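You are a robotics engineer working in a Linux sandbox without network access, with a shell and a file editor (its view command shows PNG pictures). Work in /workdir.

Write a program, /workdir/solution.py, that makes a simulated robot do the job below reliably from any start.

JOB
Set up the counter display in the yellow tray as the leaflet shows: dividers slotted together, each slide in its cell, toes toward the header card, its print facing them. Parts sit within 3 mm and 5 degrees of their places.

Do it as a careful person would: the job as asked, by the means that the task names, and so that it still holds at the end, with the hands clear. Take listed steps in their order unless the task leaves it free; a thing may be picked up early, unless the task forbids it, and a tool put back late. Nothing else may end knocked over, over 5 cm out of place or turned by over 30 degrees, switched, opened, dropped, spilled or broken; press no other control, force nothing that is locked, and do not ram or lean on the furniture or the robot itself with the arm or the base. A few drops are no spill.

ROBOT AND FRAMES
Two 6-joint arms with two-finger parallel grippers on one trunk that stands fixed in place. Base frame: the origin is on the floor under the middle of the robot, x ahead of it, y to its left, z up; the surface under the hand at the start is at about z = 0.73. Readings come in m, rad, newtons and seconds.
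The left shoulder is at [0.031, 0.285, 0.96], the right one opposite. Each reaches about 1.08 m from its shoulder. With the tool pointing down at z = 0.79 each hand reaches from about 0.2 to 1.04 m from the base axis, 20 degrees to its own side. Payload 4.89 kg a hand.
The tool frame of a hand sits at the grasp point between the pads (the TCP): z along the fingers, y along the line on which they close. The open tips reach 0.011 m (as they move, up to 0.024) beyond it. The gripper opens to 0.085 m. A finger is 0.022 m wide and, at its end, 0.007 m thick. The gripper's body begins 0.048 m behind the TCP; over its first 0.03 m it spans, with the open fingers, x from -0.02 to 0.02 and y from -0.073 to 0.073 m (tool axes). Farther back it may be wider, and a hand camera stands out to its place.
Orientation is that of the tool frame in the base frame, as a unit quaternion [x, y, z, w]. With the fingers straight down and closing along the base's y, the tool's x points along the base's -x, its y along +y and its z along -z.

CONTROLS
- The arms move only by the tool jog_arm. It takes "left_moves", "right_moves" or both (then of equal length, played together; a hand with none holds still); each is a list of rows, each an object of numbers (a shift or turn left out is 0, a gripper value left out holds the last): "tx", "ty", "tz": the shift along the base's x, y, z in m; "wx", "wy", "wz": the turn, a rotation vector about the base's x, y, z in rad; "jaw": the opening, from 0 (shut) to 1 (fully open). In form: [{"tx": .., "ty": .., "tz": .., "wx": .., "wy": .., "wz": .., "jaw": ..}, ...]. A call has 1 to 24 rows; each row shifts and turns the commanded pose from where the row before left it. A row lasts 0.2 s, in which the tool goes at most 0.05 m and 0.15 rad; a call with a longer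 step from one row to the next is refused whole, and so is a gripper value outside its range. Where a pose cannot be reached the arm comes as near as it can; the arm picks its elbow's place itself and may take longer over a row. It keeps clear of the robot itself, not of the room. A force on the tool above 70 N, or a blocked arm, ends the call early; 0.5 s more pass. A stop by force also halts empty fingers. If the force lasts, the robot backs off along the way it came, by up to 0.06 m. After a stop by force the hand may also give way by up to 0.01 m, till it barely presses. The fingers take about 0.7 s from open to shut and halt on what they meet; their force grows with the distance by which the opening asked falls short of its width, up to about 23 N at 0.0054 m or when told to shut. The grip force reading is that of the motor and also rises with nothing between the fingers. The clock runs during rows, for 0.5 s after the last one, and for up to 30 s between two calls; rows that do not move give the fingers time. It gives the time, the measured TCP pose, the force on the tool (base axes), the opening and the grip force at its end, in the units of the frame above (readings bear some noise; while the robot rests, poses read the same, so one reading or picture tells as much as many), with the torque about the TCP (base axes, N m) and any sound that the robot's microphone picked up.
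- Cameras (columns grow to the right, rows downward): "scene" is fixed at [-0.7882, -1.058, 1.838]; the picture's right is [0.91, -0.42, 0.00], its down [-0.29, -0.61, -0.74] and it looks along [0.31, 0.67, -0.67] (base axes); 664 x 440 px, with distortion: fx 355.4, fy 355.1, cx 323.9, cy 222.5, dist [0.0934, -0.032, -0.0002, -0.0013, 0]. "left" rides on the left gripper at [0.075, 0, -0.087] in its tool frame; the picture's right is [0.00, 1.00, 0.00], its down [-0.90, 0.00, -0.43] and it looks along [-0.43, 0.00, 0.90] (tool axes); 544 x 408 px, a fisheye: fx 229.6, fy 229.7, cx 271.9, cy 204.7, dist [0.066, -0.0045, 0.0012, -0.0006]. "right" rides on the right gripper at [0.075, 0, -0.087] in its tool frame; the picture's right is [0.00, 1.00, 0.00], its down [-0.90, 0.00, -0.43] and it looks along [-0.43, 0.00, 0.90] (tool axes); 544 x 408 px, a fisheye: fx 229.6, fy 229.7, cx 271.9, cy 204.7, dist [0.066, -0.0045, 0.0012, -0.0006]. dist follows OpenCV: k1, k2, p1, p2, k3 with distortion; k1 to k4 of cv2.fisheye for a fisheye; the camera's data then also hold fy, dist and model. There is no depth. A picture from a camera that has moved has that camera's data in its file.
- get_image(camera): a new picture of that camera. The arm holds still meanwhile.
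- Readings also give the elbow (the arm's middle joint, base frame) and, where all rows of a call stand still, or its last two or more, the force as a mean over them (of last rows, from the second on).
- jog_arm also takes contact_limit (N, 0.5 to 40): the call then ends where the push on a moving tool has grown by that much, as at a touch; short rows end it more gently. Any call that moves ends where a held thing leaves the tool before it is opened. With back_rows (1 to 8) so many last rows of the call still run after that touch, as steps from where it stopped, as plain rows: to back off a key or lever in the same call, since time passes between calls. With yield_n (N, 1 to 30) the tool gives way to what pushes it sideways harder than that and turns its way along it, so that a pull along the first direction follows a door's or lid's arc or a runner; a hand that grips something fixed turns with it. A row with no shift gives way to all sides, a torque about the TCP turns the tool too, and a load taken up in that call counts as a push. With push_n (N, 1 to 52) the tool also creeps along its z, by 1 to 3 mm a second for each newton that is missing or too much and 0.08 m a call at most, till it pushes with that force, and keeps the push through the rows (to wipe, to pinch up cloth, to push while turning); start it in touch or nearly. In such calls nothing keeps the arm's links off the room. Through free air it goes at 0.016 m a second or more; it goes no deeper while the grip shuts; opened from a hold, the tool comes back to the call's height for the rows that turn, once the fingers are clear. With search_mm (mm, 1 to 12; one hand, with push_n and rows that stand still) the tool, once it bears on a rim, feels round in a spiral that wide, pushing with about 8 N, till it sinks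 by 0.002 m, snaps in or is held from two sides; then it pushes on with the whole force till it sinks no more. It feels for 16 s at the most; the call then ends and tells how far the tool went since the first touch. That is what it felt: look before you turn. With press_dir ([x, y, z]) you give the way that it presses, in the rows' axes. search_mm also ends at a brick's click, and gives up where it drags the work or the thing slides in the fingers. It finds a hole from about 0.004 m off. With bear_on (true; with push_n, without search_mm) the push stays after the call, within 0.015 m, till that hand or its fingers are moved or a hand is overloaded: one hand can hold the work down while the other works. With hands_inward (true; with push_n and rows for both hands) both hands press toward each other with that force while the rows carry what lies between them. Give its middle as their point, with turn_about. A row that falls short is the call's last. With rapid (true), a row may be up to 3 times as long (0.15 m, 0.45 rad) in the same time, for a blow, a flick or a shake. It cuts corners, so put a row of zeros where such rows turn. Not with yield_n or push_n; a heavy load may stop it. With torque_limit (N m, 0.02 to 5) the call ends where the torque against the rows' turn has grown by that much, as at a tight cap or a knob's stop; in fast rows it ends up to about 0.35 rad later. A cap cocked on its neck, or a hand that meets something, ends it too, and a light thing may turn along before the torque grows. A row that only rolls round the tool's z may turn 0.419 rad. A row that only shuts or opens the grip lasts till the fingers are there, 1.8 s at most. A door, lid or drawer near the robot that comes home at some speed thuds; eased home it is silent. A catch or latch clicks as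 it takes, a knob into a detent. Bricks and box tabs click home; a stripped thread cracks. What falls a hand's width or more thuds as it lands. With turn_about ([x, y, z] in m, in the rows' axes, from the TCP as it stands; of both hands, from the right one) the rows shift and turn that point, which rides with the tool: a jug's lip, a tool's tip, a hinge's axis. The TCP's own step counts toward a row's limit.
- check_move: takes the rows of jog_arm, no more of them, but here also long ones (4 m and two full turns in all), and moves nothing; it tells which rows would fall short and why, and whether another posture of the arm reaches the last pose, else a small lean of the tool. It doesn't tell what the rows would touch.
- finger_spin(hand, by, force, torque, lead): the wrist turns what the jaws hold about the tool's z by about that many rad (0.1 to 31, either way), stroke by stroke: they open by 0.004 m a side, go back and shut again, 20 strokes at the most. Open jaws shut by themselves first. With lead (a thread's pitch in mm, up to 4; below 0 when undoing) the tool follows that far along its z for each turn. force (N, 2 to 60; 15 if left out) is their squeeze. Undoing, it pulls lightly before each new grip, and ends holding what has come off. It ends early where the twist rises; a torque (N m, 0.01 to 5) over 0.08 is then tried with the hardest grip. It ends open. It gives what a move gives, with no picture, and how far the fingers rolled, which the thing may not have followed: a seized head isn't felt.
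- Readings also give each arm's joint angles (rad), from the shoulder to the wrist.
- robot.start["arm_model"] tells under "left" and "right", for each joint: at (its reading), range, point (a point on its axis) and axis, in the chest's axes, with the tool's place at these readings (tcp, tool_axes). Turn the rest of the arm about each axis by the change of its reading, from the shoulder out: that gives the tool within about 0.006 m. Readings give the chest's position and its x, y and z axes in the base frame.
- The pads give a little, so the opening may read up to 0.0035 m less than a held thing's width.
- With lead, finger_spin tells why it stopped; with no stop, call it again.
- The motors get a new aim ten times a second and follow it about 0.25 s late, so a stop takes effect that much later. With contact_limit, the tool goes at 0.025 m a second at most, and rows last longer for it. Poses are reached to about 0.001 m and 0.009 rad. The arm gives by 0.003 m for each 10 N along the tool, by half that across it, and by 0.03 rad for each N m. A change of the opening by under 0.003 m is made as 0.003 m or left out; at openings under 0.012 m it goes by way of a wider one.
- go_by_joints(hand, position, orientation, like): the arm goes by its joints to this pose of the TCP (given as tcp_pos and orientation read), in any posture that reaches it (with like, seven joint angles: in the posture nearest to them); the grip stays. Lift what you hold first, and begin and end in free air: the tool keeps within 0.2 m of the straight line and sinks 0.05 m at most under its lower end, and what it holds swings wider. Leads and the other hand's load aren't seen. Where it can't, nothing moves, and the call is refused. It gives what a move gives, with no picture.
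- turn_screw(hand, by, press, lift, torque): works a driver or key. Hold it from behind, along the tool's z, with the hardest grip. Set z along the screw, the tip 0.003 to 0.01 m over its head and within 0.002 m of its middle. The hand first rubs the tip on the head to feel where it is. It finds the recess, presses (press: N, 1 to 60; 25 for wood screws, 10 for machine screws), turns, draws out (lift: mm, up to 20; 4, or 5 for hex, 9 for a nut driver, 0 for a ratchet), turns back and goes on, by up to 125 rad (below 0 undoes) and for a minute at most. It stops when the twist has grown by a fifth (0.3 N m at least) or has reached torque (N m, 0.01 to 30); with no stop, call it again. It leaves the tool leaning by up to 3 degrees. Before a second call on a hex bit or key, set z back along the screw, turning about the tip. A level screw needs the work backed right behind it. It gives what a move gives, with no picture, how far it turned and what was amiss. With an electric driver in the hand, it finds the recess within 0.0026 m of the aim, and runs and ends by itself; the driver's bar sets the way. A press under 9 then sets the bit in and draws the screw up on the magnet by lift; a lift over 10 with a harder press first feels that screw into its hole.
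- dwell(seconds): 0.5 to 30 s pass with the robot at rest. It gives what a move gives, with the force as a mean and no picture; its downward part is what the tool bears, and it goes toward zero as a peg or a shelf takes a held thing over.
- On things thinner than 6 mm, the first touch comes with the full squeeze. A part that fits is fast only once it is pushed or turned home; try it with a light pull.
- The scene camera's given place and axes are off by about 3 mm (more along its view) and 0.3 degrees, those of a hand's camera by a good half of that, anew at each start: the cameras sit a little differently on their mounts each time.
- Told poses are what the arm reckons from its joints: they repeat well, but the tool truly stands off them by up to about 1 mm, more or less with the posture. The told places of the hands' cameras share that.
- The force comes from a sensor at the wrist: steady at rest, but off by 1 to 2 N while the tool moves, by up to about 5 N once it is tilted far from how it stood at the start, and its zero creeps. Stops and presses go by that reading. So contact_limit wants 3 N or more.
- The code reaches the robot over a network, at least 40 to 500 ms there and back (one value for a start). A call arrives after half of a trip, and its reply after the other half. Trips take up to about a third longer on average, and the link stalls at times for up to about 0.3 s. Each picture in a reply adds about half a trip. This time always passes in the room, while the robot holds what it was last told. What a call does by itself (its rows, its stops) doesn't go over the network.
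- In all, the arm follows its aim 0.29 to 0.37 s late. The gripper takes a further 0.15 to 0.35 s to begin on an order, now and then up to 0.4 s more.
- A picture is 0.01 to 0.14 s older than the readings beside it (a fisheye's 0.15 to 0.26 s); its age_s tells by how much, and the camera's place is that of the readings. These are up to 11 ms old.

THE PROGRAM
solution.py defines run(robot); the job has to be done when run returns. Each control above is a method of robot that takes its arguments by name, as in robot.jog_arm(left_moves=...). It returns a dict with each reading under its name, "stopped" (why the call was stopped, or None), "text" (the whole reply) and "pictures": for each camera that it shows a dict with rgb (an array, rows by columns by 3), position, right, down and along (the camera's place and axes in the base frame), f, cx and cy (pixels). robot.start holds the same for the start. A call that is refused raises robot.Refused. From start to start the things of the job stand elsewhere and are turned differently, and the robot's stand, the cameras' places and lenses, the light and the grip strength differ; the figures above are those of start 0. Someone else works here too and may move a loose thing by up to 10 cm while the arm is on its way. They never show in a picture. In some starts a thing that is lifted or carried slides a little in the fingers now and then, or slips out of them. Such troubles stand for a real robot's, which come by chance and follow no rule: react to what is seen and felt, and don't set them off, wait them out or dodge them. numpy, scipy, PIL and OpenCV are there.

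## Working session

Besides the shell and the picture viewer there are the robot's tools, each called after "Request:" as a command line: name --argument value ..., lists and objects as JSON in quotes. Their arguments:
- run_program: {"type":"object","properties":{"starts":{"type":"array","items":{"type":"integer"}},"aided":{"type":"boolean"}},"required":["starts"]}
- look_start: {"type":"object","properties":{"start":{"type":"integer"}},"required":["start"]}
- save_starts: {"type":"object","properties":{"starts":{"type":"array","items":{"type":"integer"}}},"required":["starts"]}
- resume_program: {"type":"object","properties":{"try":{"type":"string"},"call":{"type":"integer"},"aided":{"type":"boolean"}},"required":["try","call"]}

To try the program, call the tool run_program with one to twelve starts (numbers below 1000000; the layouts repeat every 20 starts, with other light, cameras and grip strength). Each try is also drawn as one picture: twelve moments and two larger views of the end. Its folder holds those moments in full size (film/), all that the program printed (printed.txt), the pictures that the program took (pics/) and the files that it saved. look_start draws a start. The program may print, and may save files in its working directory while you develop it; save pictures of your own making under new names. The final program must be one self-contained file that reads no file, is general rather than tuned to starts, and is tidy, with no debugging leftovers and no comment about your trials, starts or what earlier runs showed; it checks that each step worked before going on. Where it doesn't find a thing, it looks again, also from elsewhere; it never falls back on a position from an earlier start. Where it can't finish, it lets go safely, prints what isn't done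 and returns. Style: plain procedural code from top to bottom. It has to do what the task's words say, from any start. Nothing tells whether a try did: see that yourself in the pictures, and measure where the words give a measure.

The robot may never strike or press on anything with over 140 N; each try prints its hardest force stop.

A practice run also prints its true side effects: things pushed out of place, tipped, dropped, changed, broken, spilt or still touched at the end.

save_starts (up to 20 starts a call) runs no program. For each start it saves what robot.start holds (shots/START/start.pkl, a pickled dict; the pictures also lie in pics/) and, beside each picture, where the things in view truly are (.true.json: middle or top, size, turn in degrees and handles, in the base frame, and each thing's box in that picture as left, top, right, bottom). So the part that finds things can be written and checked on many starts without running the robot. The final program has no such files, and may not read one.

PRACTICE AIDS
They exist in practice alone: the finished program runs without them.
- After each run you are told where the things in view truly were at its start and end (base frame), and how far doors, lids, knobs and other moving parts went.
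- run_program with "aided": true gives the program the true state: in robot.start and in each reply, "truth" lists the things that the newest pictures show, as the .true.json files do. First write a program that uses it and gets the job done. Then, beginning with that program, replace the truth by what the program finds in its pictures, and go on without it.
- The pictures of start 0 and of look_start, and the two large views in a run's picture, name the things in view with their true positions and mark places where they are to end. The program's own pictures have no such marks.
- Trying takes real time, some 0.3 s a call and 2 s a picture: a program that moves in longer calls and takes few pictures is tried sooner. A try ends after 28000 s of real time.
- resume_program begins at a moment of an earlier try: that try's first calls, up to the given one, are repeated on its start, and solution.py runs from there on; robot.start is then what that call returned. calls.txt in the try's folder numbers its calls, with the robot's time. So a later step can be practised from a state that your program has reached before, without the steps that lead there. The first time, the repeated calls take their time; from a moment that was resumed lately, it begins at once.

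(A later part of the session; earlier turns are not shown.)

```bash
cd /workdir && ls && cat mk.sh && wc -l src/*.py dev/*.py && cat src/a_head.py src/b_vision.py
```

```text
dev
mk.sh
pics
runs
shots
solution.py
src
start0
tab.py
#!/bin/bash
# mk.sh final | mk.sh [extra dev file]
cd /workdir
if [ "$1" = final ]; then cat src/*.py > solution.py; else cat src/*.py dev/hooks.py $1 > solution.py; fi
python3 -c "import ast;ast.parse(open('solution.py').read())"; python3 -m pyflakes solution.py 2>/dev/null | head
   96 src/a_head.py
  193 src/b_vision.py
  103 src/c_cards.py
   58 src/d_slides.py
  118 src/e_arms.py
  239 src/f_job.py
   41 dev/base.py
   33 dev/cam.py
   26 dev/e1.py
   27 dev/e2.py
   53 dev/e3.py
    7 dev/e4.py
   75 dev/hooks.py
   14 dev/mont.py
   42 dev/off.py
   27 dev/reach.py
 1152 total
"""Set up the counter display: four dividers, eight slides and the header card, in the leaflet's order."""
from types import SimpleNamespace

import cv2
import numpy as np
from scipy.optimize import least_squares
from scipy.spatial.transform import Rotation

# Lengths are in m and angles in degrees. A pose is a 4 x 4 matrix in the base frame.
TABLE = 0.73
X, Y, Z = np.eye(3)
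CAMERA = np.array([0.075, 0.0, -0.087])     # a hand's camera in its tool frame
JAW_SPAN = 0.085
SIDE = {"left": 1, "right": -1}
SPARE = 0.012                               # stretch that an arm keeps in hand

# Tray frame: on the table under the tray's middle, x toward the header slot.
TRAY_X, TRAY_Y = 0.1535, 0.1395
WALL, LINER = 0.003, 0.004
FLOOR, RIM, BACK_RIM = 0.004, 0.040, 0.052
CROSS_X, SLOT_X = -0.002, 0.1485
CELL_X, CELL_Y = 0.146, 0.067               # pitch of the cells

# Card frames: in the middle of the lower edge, x along the card. The header's print faces -y.
CARD, SLOT = 0.003, 0.004
DIVIDER_HIGH, HEADER_HIGH = 0.034, 0.135
LENGTH = {"cross": 0.272, "long": 0.296, "header": 0.270}

# Stand frame: on the table under the stand's middle, x along its cards, y toward the header.
STAND_X, STAND_Y, STAND_BASE, STAND_RAIL = 0.105, 0.096, 0.008, 0.022
STAND_END = ((STAND_X, STAND_RAIL), (0.110, STAND_BASE), (0.110, 0.0))     # x and z of its end's corners
STAND_SLOTS, HEADER_SLOT = (-0.076, -0.038, 0.0, 0.038), 0.076

# Slide frame: under the middle of the sole, x toward the toes.
SLIDE_LEAN, SLIDE_OPEN, SLIDE_SHUT = -25, 0.066, 0.034
# For each colour: its hues, and the mix of red, green and blue that sets it off from grey and yellow.
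HUES = {"blue": (190, 230), "pink": (315, 355), "orange": (15, 38), "green": (95, 150)}
TINT = {"blue": (-1, 0, 1), "pink": (1, -1.5, 0.5), "orange": (1.3, -1.4, 0.1), "green": (-0.8, 1.1, -0.3)}
YELLOW, BROWN, WHITE, LIGHT, ANY = (0.5, 0.5, -1), (1, 0, -1), (0, 0, 1), (0.5, 0.5, 0), (0, 0, 0)


class Trouble(Exception):
    """A step that could not be done."""


# ---------------------------------------------------------------- poses

def pose(at=(0, 0, 0), yaw=0.0, pitch=0.0, roll=0.0):
    matrix = np.eye(4)
    matrix[:3, :3] = Rotation.from_euler("ZYX", [yaw, pitch, roll], degrees=True).as_matrix()
    matrix[:3, 3] = at
    return matrix


def step_pose(step):
    """The pose given by a shift and a rotation vector (rad)."""
    matrix = np.eye(4)
    matrix[:3, :3] = Rotation.from_rotvec(step[3:]).as_matrix()
    matrix[:3, 3] = step[:3]
    return matrix


def tool(at, yaw=0.0, lean=0.0):
    """A tool pose: fingers down, closing along y, camera toward -x; lean brings the wrist toward -x."""
    return pose(at, yaw) @ pose(pitch=180 - lean)


def shifted(frame, by):
    return pose(by) @ frame


def inverse(frame):
    return np.linalg.inv(frame)


def placed(frame, points):
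    return np.asarray(points, float) @ frame[:3, :3].T + frame[:3, 3]


def yaw_of(frame):
    return np.degrees(np.arctan2(frame[1, 0], frame[0, 0]))


def tilt_of(frame):
    return np.degrees(np.arccos(np.clip(frame[2, 2], -1, 1)))


def gap(one, other):
    """Distance and angle between two poses."""
    turn = Rotation.from_matrix(one[:3, :3].T @ other[:3, :3]).magnitude()
    return np.linalg.norm(one[:3, 3] - other[:3, 3]), np.degrees(turn)


def wrapped(angle):
    return (angle + 180) % 360 - 180


# ---------------------------------------------------------------- pictures

def make_view(picture, mount):
    """A picture with its camera pose, a white balance and a mask of the pixels that show the room."""
    told = np.eye(4)
    told[:3, :3] = np.column_stack([picture["right"], picture["down"], picture["along"]])
    told[:3, :3] = Rotation.from_matrix(told[:3, :3]).as_matrix()
    told[:3, 3] = picture["position"]
    rgb = np.asarray(picture["rgb"], np.float32)
    smooth = cv2.GaussianBlur(rgb, (0, 0), 1.0)
    high, low = smooth.max(2), smooth.min(2)
    bright = np.percentile(high, 90)
    grey = (high - low < 0.2 * high) & (high > 0.5 * bright) & (high < 250)
    white = np.median(smooth[grey], axis=0) if grey.sum() > 500 else np.ones(3, np.float32)
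    dark = cv2.morphologyEx((high < 0.3 * bright).astype(np.uint8), cv2.MORPH_OPEN, np.ones((5, 5), np.uint8))
    return {"rgb": rgb * (white.mean() / white / bright).astype(np.float32), "told": told,
            "pose": told @ step_pose(mount), "clear": 1 - cv2.dilate(dark, np.ones((9, 9), np.uint8)),
            "focal": np.array([picture["f"], picture["fy"]]), "centre": np.array([picture["cx"], picture["cy"]]),
            "lens": np.asarray(picture["dist"], float)}


def project(view, points):
    local = (np.asarray(points, float) - view["pose"][:3, 3]) @ view["pose"][:3, :3]
    radius = np.hypot(local[..., 0], local[..., 1]) + 1e-12
    angle = np.arctan2(radius, local[..., 2])
    bent = angle * np.polyval(np.r_[view["lens"][::-1], 1.0], np.minimum(angle, 1.5) ** 2)
    return view["centre"] + view["focal"] * local[..., :2] * (bent / radius)[..., None]


def sample(image, pixels):
    """The image's values at an array of pixels; 0 outside."""
    grid = np.asarray(pixels, np.float32).reshape(len(pixels), -1, 2)
    values = cv2.remap(image, grid, None, cv2.INTER_NEAREST if image.dtype == np.uint8 else cv2.INTER_LINEAR)
    return values.reshape(pixels.shape[:-1] + image.shape[2:])


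def plan_view(view, frame, half_x, half_y, cell):
    """The picture as it falls on the xy plane of a frame (rows along x), its mask, and the points."""
    x, y = np.meshgrid(np.arange(-half_x, half_x + cell / 2, cell), np.arange(-half_y, half_y + cell / 2, cell),
                       indexing="ij")
    points = placed(frame, np.stack([x, y, np.zeros_like(x)], -1))
    pixels = project(view, points)
    return sample(view["rgb"], pixels), sample(view["clear"], pixels) > 0, points


def hue_and_saturation(rgb):
    hsv = cv2.cvtColor(cv2.GaussianBlur(rgb, (0, 0), 0.8), cv2.COLOR_RGB2HSV)
    return hsv[..., 0], hsv[..., 1]


def blobs(mask, least):
    """The connected parts of a mask that have at least so many cells, largest first."""
    count, labels, stats, _ = cv2.connectedComponentsWithStats(mask.astype(np.uint8))
    order = sorted(range(1, count), key=lambda k: -stats[k, cv2.CC_STAT_AREA])
    return [labels == k for k in order if stats[k, cv2.CC_STAT_AREA] >= least]


# ---------------------------------------------------------------- fitting models to edges
# A model is an array of edge points; each has its place, the edge's direction, the direction
# toward its brighter side, and the mix of red, green and blue in which that side is brighter
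# (with the mix ANY, every change of colour counts).

def edge(start, end, toward, mix, spacing=0.006):
    start, end = np.array(start, float), np.array(end, float)
    length = np.linalg.norm(end - start)
    count = max(1, int(length / spacing))
    return np.array([[start + (end - start) * (k + 0.5) / count, (end - start) / length, toward, mix]
                     for k in range(count)], float)


def find_edges(view, frame, model, reach):
    """Searches across each model edge. Gives the pixel found, the normal there, its contrast, and
    whether the place is in sight at all."""
    points = placed(frame, model[:, 0])
    pixels = project(view, points)
    along = project(view, points + 1e-3 * model[:, 1] @ frame[:3, :3].T) - pixels
    along /= np.linalg.norm(along, axis=1, keepdims=True) + 1e-12
    across = along[:, ::-1] * [1, -1]
    toward = project(view, points + 1e-3 * model[:, 2] @ frame[:3, :3].T) - pixels
    across *= np.sign(np.sum(across * toward, axis=1, keepdims=True))
    offsets = np.arange(-reach - 1.5, reach + 1.51, 0.25)
    grid = (pixels[:, None, None] + offsets[:, None, None] * across[:, None, None]
            + np.arange(-2, 3)[:, None] * along[:, None, None])
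    profile = sample(view["rgb"], grid).mean(axis=2)
    change, middle = profile[:, 6:] - profile[:, :-6], offsets[3:-3]
    rise = np.where(model[:, 3].any(axis=1, keepdims=True), np.einsum("nsc,nc->ns", change, model[:, 3]),
                    np.linalg.norm(change, axis=2) / 2)
    peak = np.zeros(rise.shape, bool)
    peak[:, 3:-3] = (rise[:, 3:-3] >= rise[:, 2:-4]) & (rise[:, 3:-3] > rise[:, 4:-2])
    best = np.clip(np.argmax(np.where(peak, rise, 0) / (1 + (middle / reach) ** 2), axis=1), 3, len(middle) - 4)
    rows = np.arange(len(model))
    before, top, after = rise[rows, best - 3], rise[rows, best], rise[rows, best + 3]
    offset = middle[best] + np.clip(0.375 * (after - before) / np.maximum(2 * top - before - after, 1e-6), -0.4, 0.4)
    found = pixels + offset[:, None] * across
    in_sight = sample(view["clear"], pixels[:, None] + np.array([-2.0, 2.0])[:, None] * across[:, None]).all(axis=1)
    return found, across, np.where(peak[rows, best] & in_sight, top, 0), in_sight


def agreement(view, frame, model):
    """The share of a model's visible edge points that lie on an edge in the picture."""
    model = model(view, frame) if callable(model) else model
    found, across, contrast, in_sight = find_edges(view, frame, model, 2)
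    miss = np.sum((project(view, placed(frame, model[:, 0])) - found) * across, axis=1)
    return np.sum((np.abs(miss) < 1.2) & (contrast > 0.025)) / max(in_sight.sum(), 25)


def fit(arrange, spread, reaches):
    """Finds the parameters (zero at first, with this spread) for which the models lie on the pictures' edges.
    arrange(parameters) lists (view, frame, model); a model may be a function of view and frame."""
    spread = np.asarray(spread, float)
    scaled = np.zeros(len(spread))
    for reach in reaches:
        scene = arrange(scaled * spread)
        models = [model(view, frame) if callable(model) else model for view, frame, model in scene]
        finds = [find_edges(view, frame, model, reach) for (view, frame, _), model in zip(scene, models)]
        weight = np.clip((np.concatenate([found[2] for found in finds]) - 0.015) / 0.06, 0, 1)

        def cost(values):
            miss = np.concatenate([np.sum((project(view, placed(frame, model[:, 0])) - found[0]) * found[1], axis=1)
                                   for (view, frame, _), model, found in zip(arrange(values * spread), models, finds)])
            return np.r_[weight * np.sign(miss) * np.sqrt(np.log1p((miss / max(0.4, reach / 5)) ** 2)), values]

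        scaled = least_squares(cost, scaled, max_nfev=25, xtol=1e-5, ftol=1e-5).x
    return scaled * spread


def fit_pose(view, frame, model, spread, reaches=(6, 4, 2, 2)):
    """Fits one model; gives its pose and agreement. The spread holds shifts and turns in its frame; 0 fixes one."""
    spread = np.r_[spread[:3], np.radians(spread[3:])]
    free = np.eye(6)[spread > 0]
    values = fit(lambda v: [(view, frame @ step_pose(v @ free), model)], spread[spread > 0], reaches)
    frame = frame @ step_pose(values @ free)
    return frame, agreement(view, frame, model)


def flat(shift, turn):
    """The spread of a thing that lies on a level surface."""
    return np.array([shift, shift, 0, 0, 0, turn])


# ---------------------------------------------------------------- the tray

def tray_model():
    inner_y, inner_front, inner_back = TRAY_Y - WALL - LINER, WALL + LINER - TRAY_X, TRAY_X - WALL - 2 * LINER
    edges = []
    for side in (1, -1):
        edges.append(edge((-0.148, side * TRAY_Y, RIM), (0.135, side * TRAY_Y, RIM), -side * Y, YELLOW))
        for a, b in ((-0.142, -0.012), (0.008, 0.138)):
            edges.append(edge((a, side * inner_y, RIM), (b, side * inner_y, RIM), side * Y, LIGHT))
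        for a, b in ((0.01 * side, 0.058 * side), (0.076 * side, 0.128 * side)):
            edges.append(edge((inner_front, a, RIM), (inner_front, b, RIM), -X, LIGHT))
            edges.append(edge((inner_back, a, RIM), (inner_back, b, RIM), X, LIGHT))
    edges.append(edge((-TRAY_X, -0.134, RIM), (-TRAY_X, 0.134, RIM), X, YELLOW))
    edges.append(edge((TRAY_X, -0.134, BACK_RIM), (TRAY_X, 0.134, BACK_RIM), -X, YELLOW))
    edges.append(edge((TRAY_X - WALL, -0.134, BACK_RIM), (TRAY_X - WALL, 0.134, BACK_RIM), X, LIGHT))
    return np.concatenate(edges)


def fit_tray(view, guess, reaches=(6, 4, 2, 2)):
    """The tray's pose near a guess, and the lesser agreement of its lengthwise and its crosswise edges."""
    model = tray_model()
    tray, _ = fit_pose(view, guess, model, flat(0.01, 3), reaches)
    lengthwise = np.abs(model[:, 1, 0]) > 0.5
    return tray, min(agreement(view, tray, model[lengthwise]), agreement(view, tray, model[~lengthwise]))


def search_tray(view):
    """The tray's pose from a picture that shows all or most of it, or None."""
    cell = 0.003
    rgb, clear, points = plan_view(view, pose((0.7, 0.0, TABLE + RIM)), 0.45, 0.6, cell)
    hue, saturation = hue_and_saturation(rgb)
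    yellow = ((hue > 39) & (hue < 68) & (saturation > 0.3) & clear).astype(np.uint8)
    yellow = cv2.morphologyEx(yellow, cv2.MORPH_CLOSE, np.ones((7, 7), np.uint8))
    for blob in blobs(yellow, 0.02 / cell ** 2)[:1]:
        middle, _, angle = cv2.minAreaRect(points[blob][:, :2].astype(np.float32))
        fits = [fit_tray(view, pose((*middle, TABLE), angle + turn), (14, 8, 4, 2)) for turn in (0, 90, 180, 270)]
        tray, share = max(fits, key=lambda found: found[1])
        if share > 0.55:
            return tray
    return None


def fit_mount(views, tray):
    """How a camera really sits on its hand, from pictures of the tray taken with the hand turned about."""
    model = tray_model()

    def arrange(values):
        frame = tray @ pose((values[0], values[1], 0), values[2])
        return [(dict(view, pose=view["told"] @ step_pose(values[3:])), frame, model) for view in views]

    values = fit(arrange, [0.01, 0.01, 3] + [0.002] * 3 + [0.003] * 3, (12, 8, 4, 2, 2))
    return values[3:], arrange(values)[0][1], min(agreement(*part) for part in arrange(values))
```

```bash
cd /workdir && cat src/c_cards.py src/d_slides.py src/e_arms.py
```

```text
# ---------------------------------------------------------------- the cards and their stand

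def top_model(half, y=0.0, z=DIVIDER_HIGH):
    """The white upper edge of a divider."""
    return np.concatenate([edge((-half, y + side * CARD / 2, z), (half, y + side * CARD / 2, z), -side * Y, WHITE)
                           for side in (1, -1)])


def card_model(kind):
    """The outline of a card, and of its slots, that a camera sees from above and to one side."""
    half, high = LENGTH[kind] / 2, HEADER_HIGH if kind == "header" else DIVIDER_HIGH

    def outline(view, frame):
        camera = placed(inverse(frame), view["pose"][:3, 3])
        near = np.sign(camera[1]) * CARD / 2
        edges = [edge((0.004 - half, near, 0), (half - 0.004, near, 0), Z, ANY),
                 edge((0.004 - half, -near, high), (half - 0.004, -near, high), -Z, ANY)]
        for end in (half, -half):
            y = -near if (camera[0] - end) * end > 0 else near
            edges.append(edge((end, y, 0.003), (end, y, high - 0.003), -X * np.sign(end), ANY, 0.003))
        low, top = (0.003, 0.015) if kind == "long" else (0.019, 0.029)
        for slot in {"cross": (-CELL_Y, 0, CELL_Y), "long": (0,), "header": ()}[kind]:
            for side in (1, -1):
                x = slot + side * SLOT / 2
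                y = -near if (camera[0] - x) * side < 0 else near
                edges.append(edge((x, y, low), (x, y, top), -side * X, YELLOW, 0.002))
        return np.concatenate(edges)

    return outline


def stand_model(slots):
    """The stand with dividers in these slots."""
    tops = [top_model(0.1, y, STAND_BASE + DIVIDER_HIGH) for y in slots]

    def outline(view, frame):
        x, y, z = placed(inverse(frame), view["pose"][:3, 3])
        low = 0 if y < -STAND_Y else STAND_BASE
        edges = [edge((-0.08, -STAND_Y, low), (0.08, -STAND_Y, low), Y, BROWN, 0.004)]
        for side in (1, -1):
            out, high = max(STAND_END, key=lambda corner: (corner[0] - side * x) / (z - corner[1]))
            edges += [edge((side * out, slot + 0.01, high), (side * out, slot + 0.028, high), -side * X, BROWN, 0.003)
                      for slot in STAND_SLOTS]
        return np.concatenate(edges + tops)

    return outline


def is_brown(rgb):
    hue, saturation = hue_and_saturation(rgb)
    return (hue > 15) & (hue < 42) & (saturation > 0.25) & (saturation < 0.7)


def header_share(view, header):
    """How much of this place looks as the header card should: blue in front, brown behind."""
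    rgb, clear, _ = plan_view(view, header @ pose((0, 0, 0.09), roll=90), 0.12, 0.025, 0.005)
    hue, saturation = hue_and_saturation(rgb)
    in_front = placed(inverse(header), view["pose"][:3, 3])[1] < 0
    right = (hue > 195) & (hue < 245) & (saturation > 0.3) if in_front else is_brown(rgb)
    return np.sum(right & clear) / max(clear.sum(), 100)


def in_stand(slot):
    return pose((0, slot, STAND_BASE))


def search_stand(view, slots):
    """The pose of the stand, with the header card and with dividers in these slots, or None."""
    cell, size = 0.004, 81
    below = view["pose"][:2, 3] + 0.2 * view["pose"][:2, 2]
    rgb, clear, points = plan_view(view, pose((*below, TABLE + STAND_BASE + DIVIDER_HIGH)), 0.4, 0.4, cell)
    base = plan_view(view, pose((*below, TABLE + STAND_RAIL)), 0.4, 0.4, cell)[0]
    brown = (is_brown(base) & clear).astype(np.float32)
    ridge = cv2.morphologyEx(rgb[..., 2], cv2.MORPH_TOPHAT, np.ones((5, 5), np.uint8))
    ridge = cv2.GaussianBlur(np.clip(ridge / 0.2, 0, 1) * cv2.dilate(brown, np.ones((7, 7), np.uint8)), (0, 0), 0.8)
    x, y = (np.indices((size, size)) - size // 2) * cell
    guesses = []
    for yaw in range(0, 180, 4):
        along, across, _ = np.moveaxis(placed(pose(yaw=-yaw), np.dstack([x, y, 0 * x])), -1, 0)
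        inside = (np.abs(along) < STAND_X) & (np.abs(across) < 0.085)
        around = (np.abs(along) < 0.13) & (np.abs(across) < 0.11) & ~inside
        filled = cv2.filter2D(brown, -1, np.float32(inside / inside.sum() - 0.5 * around / around.sum()))
        for turn in (1, -1):
            lines = (np.abs(along) < 0.09) & (np.abs(turn * across[..., None] - slots) < cell * 0.7).any(axis=-1)
            score = filled + cv2.filter2D(ridge, -1, np.float32(lines / max(lines.sum(), 1)))
            best = np.unravel_index(np.argmax(score), score.shape)
            guesses.append((score[best], yaw + 90 - 90 * turn, *points[best][:2]))
    starts = [pose((x, y, TABLE), yaw) @ pose(slip * Y) for _, yaw, x, y in sorted(guesses)[-8:]
              for slip in (0, -0.038, 0.038)]
    fits = [fit_pose(view, start, stand_model(slots), flat(0.015, 4), (10, 6, 3, 2))
            for start in starts if header_share(view, start @ in_stand(HEADER_SLOT)) > 0.4]
    frame, share = max(fits, key=lambda found: found[1], default=(None, 0))
    return frame if share > 0.65 else None


def notch_depth(view, card):
    """How much darker a divider's upper edge is where the three-slot one has its outer slots."""
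    spots = np.array([[(side * CELL_Y + x, 0, DIVIDER_HIGH) for x in (-0.018, -0.001, 0.001, 0.018)]
                      for side in (1, -1)])
    white = sample(view["rgb"], project(view, placed(card, spots)))[..., 2]
    return np.mean(white[:, [0, 3]]) - np.mean(white[:, [1, 2]])


# ---------------------------------------------------------------- the slides

def slide_parts():
    """The corners of three convex bodies that make up a slide: heel, forefoot and strap."""
    along = np.array([-67, -66, -63.5, -59, -53, -45, -25, -10, 5, 20, 35, 46, 54, 60, 64, 66.2, 67]) / 1000
    half = np.array([0, 6.5, 12, 16.5, 19.2, 20, 20, 21, 23, 25, 25.3, 24, 21, 16.5, 11, 5, 0]) / 1000
    sole = np.array([(x * shrink, side * y * shrink, z) for x, y in zip(along, half) for side in (1, -1)
                     for z, shrink in ((0.001, 0.97), (0.005, 1.0), (0.015, 1.0))])
    strap = [(x, wide * np.cos(a), 0.014 + (top - 0.014) * np.sin(a) ** 0.8)
             for x, wide, top in ((-0.010, 0.0225, 0.044), (0.014, 0.0255, 0.038), (0.038, 0.0263, 0.032))
             for a in np.linspace(0, 3.14, 13)]
    return [sole[sole[:, 0] < -0.005], sole[sole[:, 0] > -0.015], np.array(strap)]


def slide_model(colour):
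    """The outline that a slide of this colour shows to a camera."""
    parts = slide_parts()

    def outline(view, frame):
        pixels = [project(view, placed(frame, part)).astype(np.float32) for part in parts]
        orders = [cv2.convexHull(corners, returnPoints=False)[:, 0] for corners in pixels]
        edges = []
        for k, (part, order) in enumerate(zip(parts, orders)):
            for a, b in zip(part[order], part[np.roll(order, 1)]):
                if np.linalg.norm(a - b) > 1e-4:
                    inward = part.mean(axis=0) - (a + b) / 2
                    edges += [(k, point) for point in edge(a, b, inward / np.linalg.norm(inward), TINT[colour], 0.004)]
        spots = project(view, placed(frame, [point[0] for _, point in edges]))
        return np.array([point for (k, point), spot in zip(edges, spots.tolist())
                         if all(cv2.pointPolygonTest(pixels[j][orders[j]], spot, True) < -0.2
                                for j in range(len(parts)) if j != k)])

    return outline


def fit_slide(view, guess, colour, reaches=(8, 5, 3, 2)):
    return fit_pose(view, guess, slide_model(colour), flat(0.01, 8), reaches)


def search_slides(view, colour):
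    """The poses of the slides of this colour that stand on the table."""
    cell = 0.003
    rgb, clear, points = plan_view(view, pose((0.7, -0.1, TABLE + 0.02)), 0.45, 0.7, cell)
    hue, saturation = hue_and_saturation(rgb)
    mask = (hue > HUES[colour][0]) & (hue < HUES[colour][1]) & (saturation > 0.22) & clear
    slides = []
    for blob in blobs(cv2.morphologyEx(np.uint8(mask), cv2.MORPH_OPEN, np.ones((3, 3), np.uint8)), 0.003 / cell ** 2):
        spots = points[blob][:, :2]
        axis = np.linalg.eigh(np.cov(spots.T))[1][:, 1]
        yaw = np.degrees(np.arctan2(axis[1], axis[0]))
        fits = [fit_slide(view, pose((*spots.mean(axis=0), TABLE), yaw + turn) @ pose(-0.005 * X), colour)
                for turn in (0, 180)]
        slide, share = max(fits, key=lambda found: found[1])
        if share > 0.6:
            slides.append(slide)
    return slides


# ---------------------------------------------------------------- moving and looking
# The work's state w holds the robot, its newest readings and what has been found.

def note(w, reply):
    for hand in SIDE:
        w.at[hand] = pose(reply[hand + "_tcp_pos"])
        w.at[hand][:3, :3] = Rotation.from_quat(reply[hand + "_orientation"]).as_matrix()
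        w.width[hand] = reply[hand + "_grip_width"]
        w.force[hand] = np.array(reply[hand + "_contact_force"])


def jog(w, hand, steps, opening=None, **options):
    """Plays steps (shift and rotation vector) and lets the arm settle. Tells why it stopped early, if it did."""
    rows = [dict(zip(("tx", "ty", "tz", "wx", "wy", "wz"), map(float, step))) for step in steps]
    rows += [{"tz": 0.0} for _ in range(2)]
    if opening is not None:
        rows[0]["jaw"] = float(opening / JAW_SPAN)
    for first in range(0, len(rows), 24):
        reply = w.robot.jog_arm(**{hand + "_moves": rows[first:first + 24]}, **options)
        note(w, reply)
        if reply["stopped"]:
            return reply["stopped"]
    return None


def heading(frame):
    """The yaw of a tool pose."""
    return np.degrees(np.arctan2(-frame[0, 1], frame[1, 1]))


def steps_to(start, target, pace):
    """Even steps between two tool poses; the yaw never passes the wrist's dead end at 180 degrees."""
    spin = heading(target) - heading(start)
    rest = Rotation.from_matrix((pose(yaw=-spin) @ target @ inverse(start))[:3, :3]).as_rotvec()
    shift = target[:3, 3] - start[:3, 3]
    turn = np.radians(abs(spin)) + np.linalg.norm(rest)
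    count = int(max(np.linalg.norm(shift) / pace, turn / min(0.14, pace * 5))) + 1
    turns = [Rotation.from_euler("z", spin * t, degrees=True) * Rotation.from_rotvec(rest * t)
             for t in np.linspace(0, 1, count + 1)]
    return [np.r_[shift / count, (after * before.inv()).as_rotvec()] for before, after in zip(turns, turns[1:])]


def move(w, hand, *targets, pace=0.04, opening=None, **options):
    """Moves the tool through these poses; it is a trouble if it does not get there."""
    route = [w.at[hand], *targets]
    steps = [step for start, end in zip(route, route[1:]) for step in steps_to(start, end, pace)]
    stopped = jog(w, hand, steps, opening, **options)
    distance, angle = gap(w.at[hand], targets[-1])
    if stopped or distance > 0.005 or angle > 2:
        raise Trouble(f"the {hand} hand did not get to its place ({stopped or 'out of reach'})")


def feel(w, hand, shift, force=4, pace=0.004):
    """Shifts the tool gently until it touches. Tells whether it did."""
    count = int(np.linalg.norm(shift) / pace) + 1
    return jog(w, hand, [np.r_[shift, 0, 0, 0] / count] * count, contact_limit=force) is not None


def set_jaws(w, hand, opening):
    jog(w, hand, [np.zeros(6)], opening)


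def slack(hand, target):
    """How much farther the arm could stretch than it must for this tool pose."""
    wrist = target[:3, 3] - 0.242 * target[:3, 2] - (0.06, 0.42 * SIDE[hand], 0.96)
    azimuth = np.arctan2(wrist[1], wrist[0]) + SIDE[hand] * np.arcsin(0.127 / max(np.hypot(*wrist[:2]), 0.2))
    ahead = np.array([np.cos(azimuth), np.sin(azimuth), 0])
    link = np.cross(target[:3, 2], np.cross(Z, ahead))
    joint = wrist - 0.1 * link / np.linalg.norm(link)
    return 0.817 - np.hypot(joint @ ahead, joint[2])


def within_reach(hand, target):
    """The pose itself, or one nearer to the arm if it is too far away."""
    toward = np.array([0.06 - target[0, 3], 0.42 * SIDE[hand] - target[1, 3], 0])
    while slack(hand, target) < SPARE:
        target = shifted(target, 0.005 * toward / np.linalg.norm(toward))
    return target


def raised(frame, height):
    return shifted(frame, max(0, height - frame[2, 3]) * Z)


def travel(w, hand, target, height=TABLE + 0.19, **options):
    """Goes up to this height, across, and down to the target."""
    corners = [within_reach(hand, raised(frame, height)) for frame in (w.at[hand], target) if frame[2, 3] < height]
    move(w, hand, *corners, target, **options)


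def park(w, hand):
    travel(w, hand, tool((0.45, 0.45 * SIDE[hand], TABLE + 0.27)))


def camera_at(at, yaw=0.0, lean=0.0):
    """The tool pose that puts the hand's camera at this point."""
    return tool(at, yaw, lean) @ pose(-CAMERA)


def look(w, hand):
    return make_view(w.robot.get_image(camera=hand)["pictures"][hand], w.mount[hand])


def look_from(w, hand, target):
    travel(w, hand, within_reach(hand, target), opening=JAW_SPAN)
    return look(w, hand)


def facing(frame):
    """The frame, turned half round if need be so that its x points away from the robot."""
    return frame if frame[0, 0] >= 0 else frame @ pose(yaw=180)


def camera_over(frame, at, yaw=0.0, lean=0.0):
    """As camera_at, but relative to a thing's frame as the robot faces it."""
    return facing(frame) @ camera_at(at, yaw, lean)
```

```bash
cd /workdir && cat src/f_job.py dev/hooks.py dev/off.py; ls runs shots | head -80; nproc; free -g
```

```text
# ---------------------------------------------------------------- finding the tray and the stand

def find_tray(w):
    for x, y in ((0.6, 0.05), (0.7, 0.15), (0.55, -0.05)):
        w.tray = search_tray(look_from(w, "left", camera_at((x, y, TABLE + 0.4))))
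        if w.tray is not None:
            return
    raise Trouble("the tray was not found")


def see_tray(w, view):
    tray, share = fit_tray(view, w.tray)
    if share < 0.33:
        raise Trouble("the tray is not where it was")
    w.tray = tray


def calibrate(w, hand):
    places = (((-0.03, 0, 0.30), 0, -10), ((0, -0.03, 0.29), 90, -10),
              ((-0.22, 0, 0.22), 0, 25), ((0, 0.03, 0.29), -90, -10))
    views = [look_from(w, hand, camera_over(w.tray, *place)) for place in places]
    mount, tray, share = fit_mount(views, w.tray)
    if share < 0.65:
        raise Trouble("the pictures of the tray do not agree")
    w.mount[hand], w.tray = mount, tray


def find_stand(w):
    for x, y, yaw in ((0.03, 0.2, 90), (-0.1, 0.3, 0), (0.05, 0.35, 90), (-0.1, 0.42, 0)):
        view = look_from(w, "left", camera_over(w.tray, (x, y, 0.33), yaw, -5))
        w.stand = search_stand(view, w.slots)
        if w.stand is not None:
            return view
    raise Trouble("the card stand was not found")


def see_stand(w, view):
    stand, share = fit_pose(view, w.stand, stand_model(w.slots), flat(0.004, 1.5))
    if share < 0.6:
        raise Trouble("the card stand is not where it was")
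    w.stand = stand


# ---------------------------------------------------------------- setting the cards

def take_card(w, slot, grip):
    """Lifts a card out of the stand; the grip is the tool's pose in the card's frame."""
    def target():
        return w.stand @ in_stand(slot) @ grip

    travel(w, "left", within_reach("left", shifted(target(), 0.05 * Z)), opening=0.035 if slot == HEADER_SLOT else 0.016)
    see_stand(w, look(w, "left"))
    move(w, "left", shifted(target(), 0.035 * Z), pace=0.01)
    if feel(w, "left", target()[:3, 3] - w.at["left"][:3, 3]):
        raise Trouble("the fingers met something above the card")
    set_jaws(w, "left", 0)
    if not 0.001 < w.width["left"] < 0.006:
        raise Trouble("the card is not in the fingers")
    w.hold = inverse(grip)
    move(w, "left", shifted(target(), 0.06 * Z), pace=0.012)


def move_card(w, *places, **options):
    """Brings the held card through these poses in the tray's frame."""
    move(w, "left", *[w.tray @ place @ inverse(w.hold) for place in places], **options)


def watch_from(w, kind, place):
    """Brings the right camera to where it sees the face of a card over this place."""
    x, y, _ = placed(inverse(facing(w.tray)) @ w.tray, place[:3, 3])
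    yaw = 100 if kind == "long" else np.degrees(np.arccos(min(1, (w.tray[0, 3] + x - 0.29) / 0.28)))
    travel(w, "right", facing(w.tray) @ pose((x, y, 0), yaw) @ camera_at((-0.28, 0, 0.22), lean=38), opening=JAW_SPAN)


def see_card(w, kind):
    """Finds how the card lies in the fingers, with the tray in the same picture."""
    tray = w.tray
    view = look(w, "right")
    see_tray(w, view)
    offset = w.tray @ inverse(tray)
    w.tray = tray
    card, share = fit_pose(view, offset @ w.at["left"] @ w.hold, card_model(kind), [0.005, 0.0003, 0.005, 0, 4, 0],
                           (8, 4, 2, 2))
    if share < 0.55:
        raise Trouble("the card was not seen in the fingers")
    w.hold = inverse(offset @ w.at["left"]) @ card


def set_divider(w, kind, slot, place):
    if kind == "cross":
        grip = tool((0, 0, DIVIDER_HIGH + 0.005))
    elif slot < STAND_SLOTS[-1]:
        grip = tool((-0.022, 0, DIVIDER_HIGH + 0.005))
    else:
        grip = tool((-0.140, 0, DIVIDER_HIGH + 0.008), lean=28)
    take_card(w, slot, grip)
    w.slots.remove(slot)
    above = shifted(place, 0.064 * Z)
    card = inverse(w.tray) @ w.at["left"] @ w.hold
    move_card(w, pose(above[:3, 3], yaw_of(card)), above, pace=0.03)
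    see_tray(w, look(w, "left"))
    watch_from(w, kind, place)
    move_card(w, shifted(place, 0.052 * Z), pace=0.01)
    see_card(w, kind)
    if kind == "cross":
        low = place @ pose((LENGTH[kind] / 2, 0, 0))
        swing = pose((-LENGTH[kind] / 2, 0, 0))
        move_card(w, low @ pose((-0.0015, 0, 0.044), pitch=4) @ swing, pace=0.005)
        move_card(w, low @ pose((-0.0015, 0, 0.024), pitch=4) @ swing, pace=0.004, contact_limit=4)
        move_card(w, low @ pose((0.0005, 0, 0.024), pitch=4) @ swing, low @ pose((0.0015, 0, 0.024)) @ swing,
                  pace=0.002)
        rest = 0.024
    else:
        move_card(w, shifted(place, (0.0015, 0, 0.044)), pace=0.005)
        move_card(w, shifted(place, (0.0015, 0, 0.021)), pace=0.004, contact_limit=4)
        look(w, "right")
        jog(w, "left", [np.r_[w.tray[:3, 0] * -0.0005, 0, 0, 0]] * 6)
        rest = 0.021
    look(w, "right")
    feel(w, "left", -(rest - 0.011) * Z, pace=0.002)
    look(w, "right")
    set_jaws(w, "left", 0.014)
    move(w, "left", shifted(w.at["left"], 0.06 * Z), pace=0.02)
    view = look(w, "right")
    tray, _ = fit_tray(view, w.tray)
    fit_pose(view, tray @ place, top_model(0.13), [0, 0, 0.01, 0, 4, 0])
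    park(w, "right")


def set_dividers(w):
    view = find_stand(w)
    cross = max(w.slots, key=lambda slot: notch_depth(view, w.stand @ in_stand(slot)))
    set_divider(w, "cross", cross, pose((CROSS_X, 0, FLOOR), -90 if w.tray[0, 0] > 0 else 90))
    for slot, y in zip(list(w.slots), (-CELL_Y, 0, CELL_Y)):
        set_divider(w, "long", slot, pose((CROSS_X, y, FLOOR), 0 if w.tray[0, 0] > 0 else 180))


def header_grip(w, tray):
    """The most upright grip on the header card with which the left arm reaches its slot, or None."""
    for along, lean in ((0, 0), (0, 15), (0, 30), (0.04, 30)):
        for turn in (0, 180):
            grip = pose(yaw=turn) @ tool((-along, 0, HEADER_HIGH - 0.003), lean=lean)
            ends = (w.stand @ in_stand(HEADER_SLOT) @ grip, tray @ pose((SLOT_X, 0, FLOOR), -90) @ grip)
            if abs(heading(ends[0])) < 90 and all(slack("left", shifted(end, 0.06 * Z)) > SPARE for end in ends):
                return grip
    return None


def set_header(w):
    place = pose((SLOT_X, 0, FLOOR), -90)
    take_card(w, HEADER_SLOT, header_grip(w, w.tray))
    card = inverse(w.tray) @ w.at["left"] @ w.hold
    middle = (0, 0, FLOOR + 0.064)
    move_card(w, pose(middle, yaw_of(card)), pose(middle, -90), shifted(place, (-0.007, 0, 0.058)), pace=0.03)
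    see_tray(w, look(w, "left"))
    watch_from(w, "header", place)
    see_card(w, "header")
    move_card(w, shifted(place, (-0.006, 0, 0.042)), pace=0.005, contact_limit=4)
    move_card(w, shifted(place, (0.0025, 0, 0.041)), pace=0.002)
    look(w, "right")
    feel(w, "left", -0.015 * Z, 5, 0.002)
    look(w, "right")
    jog(w, "left", [np.r_[w.tray[:3, 0] * -0.001, 0, 0, 0]] * 2)
    feel(w, "left", -0.024 * Z, 5, 0.004)
    set_jaws(w, "left", 0.03)
    move(w, "left", shifted(w.at["left"], 0.04 * Z), pace=0.02)
    view = look(w, "right")
    tray, _ = fit_tray(view, w.tray)
    fit_pose(view, tray @ place, card_model("header"), [0.002, 0, 0.01, 1, 3, 0])
    park(w, "right")


# ---------------------------------------------------------------- setting the slides

def cell_of(colour, foot):
    row, column = {"blue": (1, 1), "pink": (1, -1), "orange": (-1, 1), "green": (-1, -1)}[colour]
    return pose((CROSS_X + row * CELL_X / 2, (column + SIDE[foot] / 2) * CELL_Y, FLOOR))


def slide_grip(cell):
    """The grip on the strap, fore and aft, that leans the wrist toward the right arm when over this cell."""
    return pose((0.014, 0, 0.036), -90 if cell[0, 0] > 0 else 90) @ tool((0, 0, 0), lean=SLIDE_LEAN) @ pose(-0.008 * Z)


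def over_slide(slide, grip):
    """The tool pose from which the camera looks straight down on a slide."""
    camera = placed(grip, CAMERA)
    return slide @ shifted(grip, np.array([0.0, 0, 0.19]) - camera)


def set_slide(w, colour, foot, slide):
    grip = slide_grip(w.tray)
    view = look_from(w, "right", over_slide(slide, grip))
    slide, share = fit_slide(view, slide, colour)
    move(w, "right", shifted(slide @ grip, 0.035 * Z), pace=0.02, opening=SLIDE_OPEN)
    if feel(w, "right", (slide @ grip)[:3, 3] - w.at["right"][:3, 3]):
        raise Trouble("the fingers met something above the slide")
    set_jaws(w, "right", SLIDE_SHUT)
    cell = cell_of(colour, foot)
    move(w, "right", shifted(slide @ grip, 0.062 * Z), shifted(w.tray @ cell @ grip, 0.058 * Z), pace=0.03)
    view = look(w, "right")
    see_tray(w, view)
    slide, share = fit_pose(view, w.at["right"] @ inverse(grip), slide_model(colour), [0.004, 0.004, 0.002, 3, 3, 3])
    grip = inverse(slide) @ w.at["right"]
    move(w, "right", shifted(w.tray @ cell @ grip, 0.04 * Z), pace=0.01)
    feel(w, "right", (w.tray @ cell @ grip)[:3, 3] - w.at["right"][:3, 3], 3)
    look(w, "right")
    set_jaws(w, "right", SLIDE_OPEN - 0.004)
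    move(w, "right", shifted(w.at["right"], 0.035 * Z), over_slide(w.tray @ cell, slide_grip(w.tray)), pace=0.02)
    view = look(w, "right")
    see_tray(w, view)
    fit_slide(view, w.tray @ cell, colour)


def set_slides(w):
    view = look_from(w, "right", camera_over(w.tray, (-0.05, -0.35, 0.33), 0, -15))
    for colour in HUES:
        for foot, slide in zip(SIDE, search_slides(view, colour)):
            set_slide(w, colour, foot, slide)


def run(robot):
    w = SimpleNamespace(robot=robot, at={}, width={}, force={}, mount={hand: np.zeros(6) for hand in SIDE},
                        tray=None, stand=None, slots=list(STAND_SLOTS), hold=None)
    note(w, robot.start)
    park(w, "right")
    find_tray(w)
    calibrate(w, "left")
    park(w, "left")
    calibrate(w, "right")
    park(w, "right")
    set_dividers(w)
    park(w, "left")
    set_slides(w)
    park(w, "right")
    set_header(w)
    park(w, "left")


# ======== development hooks (never part of the final program)
import pickle as _pk, sys as _sys, time as _time
np.set_printoptions(precision=4, suppress=True, linewidth=200)
_S = {"n": 0, "t": 0, "truth": [], "calls": 0, "w": None}
def _ps(f):
    e = Rotation.from_matrix(f[:3, :3]).as_euler('ZYX', degrees=True)
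    return '[%.1f %.1f %.1f] y%.2f p%.2f r%.2f' % (*(f[:3, 3] * 1000), *e)
def _pt(f):
    return '[%.1f %.1f %.1f] h%.1f' % (*(f[:3, 3] * 1000), heading(f))
def _who(k=2):
    f = _sys._getframe(k); names = []
    while f is not None and f.f_code.co_name != 'run':
        if not f.f_code.co_name.startswith(('_', '<')) and f.f_code.co_name != 'move': names.append(f.f_code.co_name)
        f = f.f_back
    return names
class _Robot:
    def __init__(s, r): s.r = r; s.start = r.start; s.Refused = r.Refused
    def __getattr__(s, name):
        def call(**kw):
            _S["calls"] += 1
            out = getattr(s.r, name)(**kw)
            _S["t"] = out.get("time", _S["t"]); _S["truth"] = out.get("truth", _S["truth"])
            if name == 'jog_arm': _S["last"] = out
            return out
        return call
def _wrap(name, show):
    inner = globals()[name]
    def _outer(*a, **k):
        out = inner(*a, **k); text = show(out, *a, **k)
        if text: print('%3d %5.0f %s: %s' % (_S["calls"], _S["t"], '<'.join(_who()[:3]), text))
        return out
    globals()[name] = _outer
def _jog(out, w, hand, steps, opening=None, **k):
    _S["w"] = w
    if 'travel' in _who(3) and not out: return None
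    return '%s %s F%s T%s w%.1f %s' % (hand[0], _pt(w.at[hand]), w.force[hand], _S["last"][hand + '_torque'], w.width[hand] * 1000, (out or '')[:90])
def _look(out, w, hand):
    out["n"] = _S["n"]; _pk.dump({"mount": w.mount[hand], "tray": w.tray}, open('v%03d.pkl' % _S["calls"], 'wb')); _S["n"] += 1
    near = [t for t in _S["truth"] if w.tray is not None and np.linalg.norm(np.array(t['centre'][:2]) - w.tray[:2, 3]) < 0.16 and (t['centre'][2] > 0.758 or t['tilt'])]
    return 'LOOK %s ' % hand + ' '.join('%s%s y%g t%g' % (t['name'][:5], t['centre'], t['yaw'], t['tilt']) for t in near)
def _fit(out, view, frame, model, spread, reaches=None):
    who = _who(3); w = _S["w"]
    if any(n.startswith('search') or n == 'fit_tray' for n in who): return None
    return 'fit %s share %.2f' % (_ps(out[0]), out[1]) + (' intray %s' % _ps(inverse(_S["tray"]) @ out[0]) if "tray" in _S else '')
def _tray(out, *a, **k):
    if any(n.startswith('search') for n in _who(3)): return None
    _S["tray"] = out[0]
    return 'tray %s share %.2f' % (_ps(out[0]), out[1])
_wrap('jog', _jog); _wrap('look', _look); _wrap('fit_pose', _fit); _wrap('fit_tray', _tray)
_wrap('fit_mount', lambda out, *a: 'mount %s tray %s share %.2f' % (out[0] * 1000, _ps(out[1]), out[2]))
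for _n in ('search_tray', 'search_stand'): _wrap(_n, lambda out, *a: 'found ' + (_ps(out) if out is not None else 'None'))
_wrap('search_slides', lambda out, v, c: c + ' ' + ' | '.join(map(_ps, out)))
_move = move
def move(w, hand, *t, **k):
    try: return _move(w, hand, *t, **k)
    except Trouble:
        print('MOVE FAILED', hand, _pt(w.at[hand]), 'wanted', _pt(t[-1]), _S["last"]["text"][:260].replace('\n', ' ')); raise
def _keep(name):
    inner = globals()[name]
    def _outer(w, *a, **k):
        _pk.dump({k: v for k, v in vars(w).items() if k != 'robot'}, open('w%03d.pkl' % _S["calls"], 'wb'))
        print('=== %s %s at call %d' % (name, [x for x in a if not isinstance(x, np.ndarray)], _S["calls"]))
        return inner(w, *a, **k)
    globals()[name] = _outer
for _n in ('set_divider', 'set_slide', 'set_header', 'shove_tray'):
    if _n in globals(): _keep(_n)
def _load(robot, f):
    w = SimpleNamespace(robot=robot, **_pk.load(open(f, 'rb'))); note(w, robot.start); return w
_run = run
def run(robot):
    t = _time.time()
    try: (globals().get('_resume') or _run)(_Robot(robot))
    finally: print('END real %.0f s, sim %.0f s, calls %d, looks %d' % (_time.time() - t, _S["t"], _S["calls"], _S["n"]))
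import sys,glob,json,pickle,os,numpy as np,cv2
exec(''.join(open(f).read() for f in sorted(glob.glob('/workdir/src/*.py'))))
def lp(f):
    if f.endswith('.pkl'): return list(pickle.load(open(f,'rb'))['pictures'].values())[0]
    d=json.load(open(f[:-4]+'.json')); d['rgb']=cv2.imread(f)[:,:,::-1].copy(); return d
def V(f,m=np.zeros(6)): return make_view(lp(f),np.array(m))
def shot(s,h): return make_view(pickle.load(open(f'/workdir/shots/{s}/start.pkl','rb'))['pictures'][h],np.zeros(6))
def truth(s):
    T={}
    for c in ('scene','left','right'):
        for t in json.load(open(f'/workdir/shots/{s%20}/pics/000_{c}.true.json'))['things']:
            T[(t['name'],tuple(t['centre']))]=t
    return list(T.values())
def u8(rgb): return np.ascontiguousarray(np.clip(rgb*225,0,255).astype(np.uint8))
def save(f,im): cv2.imwrite(f,np.ascontiguousarray((im if im.dtype==np.uint8 else u8(im))[:,:,::-1]))
def ps(f): 
    e=Rotation.from_matrix(f[:3,:3]).as_euler('ZYX',degrees=True)
    return '[%.1f %.1f %.1f] y%.2f p%.2f r%.2f'%(*(f[:3,3]*1000),*e)
def overlay(view,items,sc=3,reach=2):
    im=cv2.resize(u8(view['rgb']),None,fx=sc,fy=sc,interpolation=cv2.INTER_CUBIC)
    for frame,model in items:
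        if callable(model): model=model(view,frame)
        q,n,c,s=find_edges(view,frame,model,reach); p=project(view,placed(frame,model[:,0]))
        ok=(np.abs(np.sum((p-q)*n,1))<1)&(c>0.025)
        for a,o,ss in zip(p,ok,s):
            if np.abs(a).max()<2000: cv2.circle(im,tuple(int(round(((x+0.5)*sc-0.5)*16)) for x in a),18,(0,160,0) if o else (255,0,0) if ss else (0,0,255),-1,cv2.LINE_AA,4)
    return im
def tile(ims,cols):
    H=max(i.shape[0] for i in ims); W=max(i.shape[1] for i in ims)
    ims=[np.pad(i if i.dtype==np.uint8 else u8(i),((0,H-i.shape[0]),(0,W-i.shape[1]),(0,0))) for i in ims]
    while len(ims)%cols: ims.append(np.zeros_like(ims[0]))
    return np.vstack([np.hstack(ims[i:i+cols]) for i in range(0,len(ims),cols)])
np.set_printoptions(precision=4,suppress=True,linewidth=170)
def RV(run,call,first=0):
    """view of a run by the hooks' call number; first = calls replayed before a resume"""
    d=glob.glob('/workdir/runs/%03d_*'%run)[0]; m=pickle.load(open(d+'/v%03d.pkl'%call,'rb'))
    fs=sorted(f for f in glob.glob(d+'/pics/*.png') if not f.split('/')[-1].startswith('000')); vs=sorted(glob.glob(d+'/v*.pkl'))
    fs=fs[len(fs)-len(vs):]
    v=V(fs[vs.index(d+'/v%03d.pkl'%call)],m['mount']); v['tray']=m['tray']; return v
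def zoom(v,P,half=(90,60),sc=4):
    q=project(v,P).astype(int); im=np.pad(u8(v['rgb']),((200,200),(200,200),(0,0)))
    return cv2.resize(im[q[1]+200-half[1]:q[1]+200+half[1],q[0]+200-half[0]:q[0]+200+half[0]],None,fx=sc,fy=sc,interpolation=cv2.INTER_CUBIC)
runs:
002_start1
003_start0
004_start0
005_start0
006_start0
007_start0
008_start0
009_start0
010_start0

shots:
0
1
10
11
12
13
14
15
16
17
18
19
2
3
4
5
6
7
8
9
2
               total        used        free      shared  buff/cache   available
Mem:               3           0           3           0           0           3
Swap:              0           0           0
```

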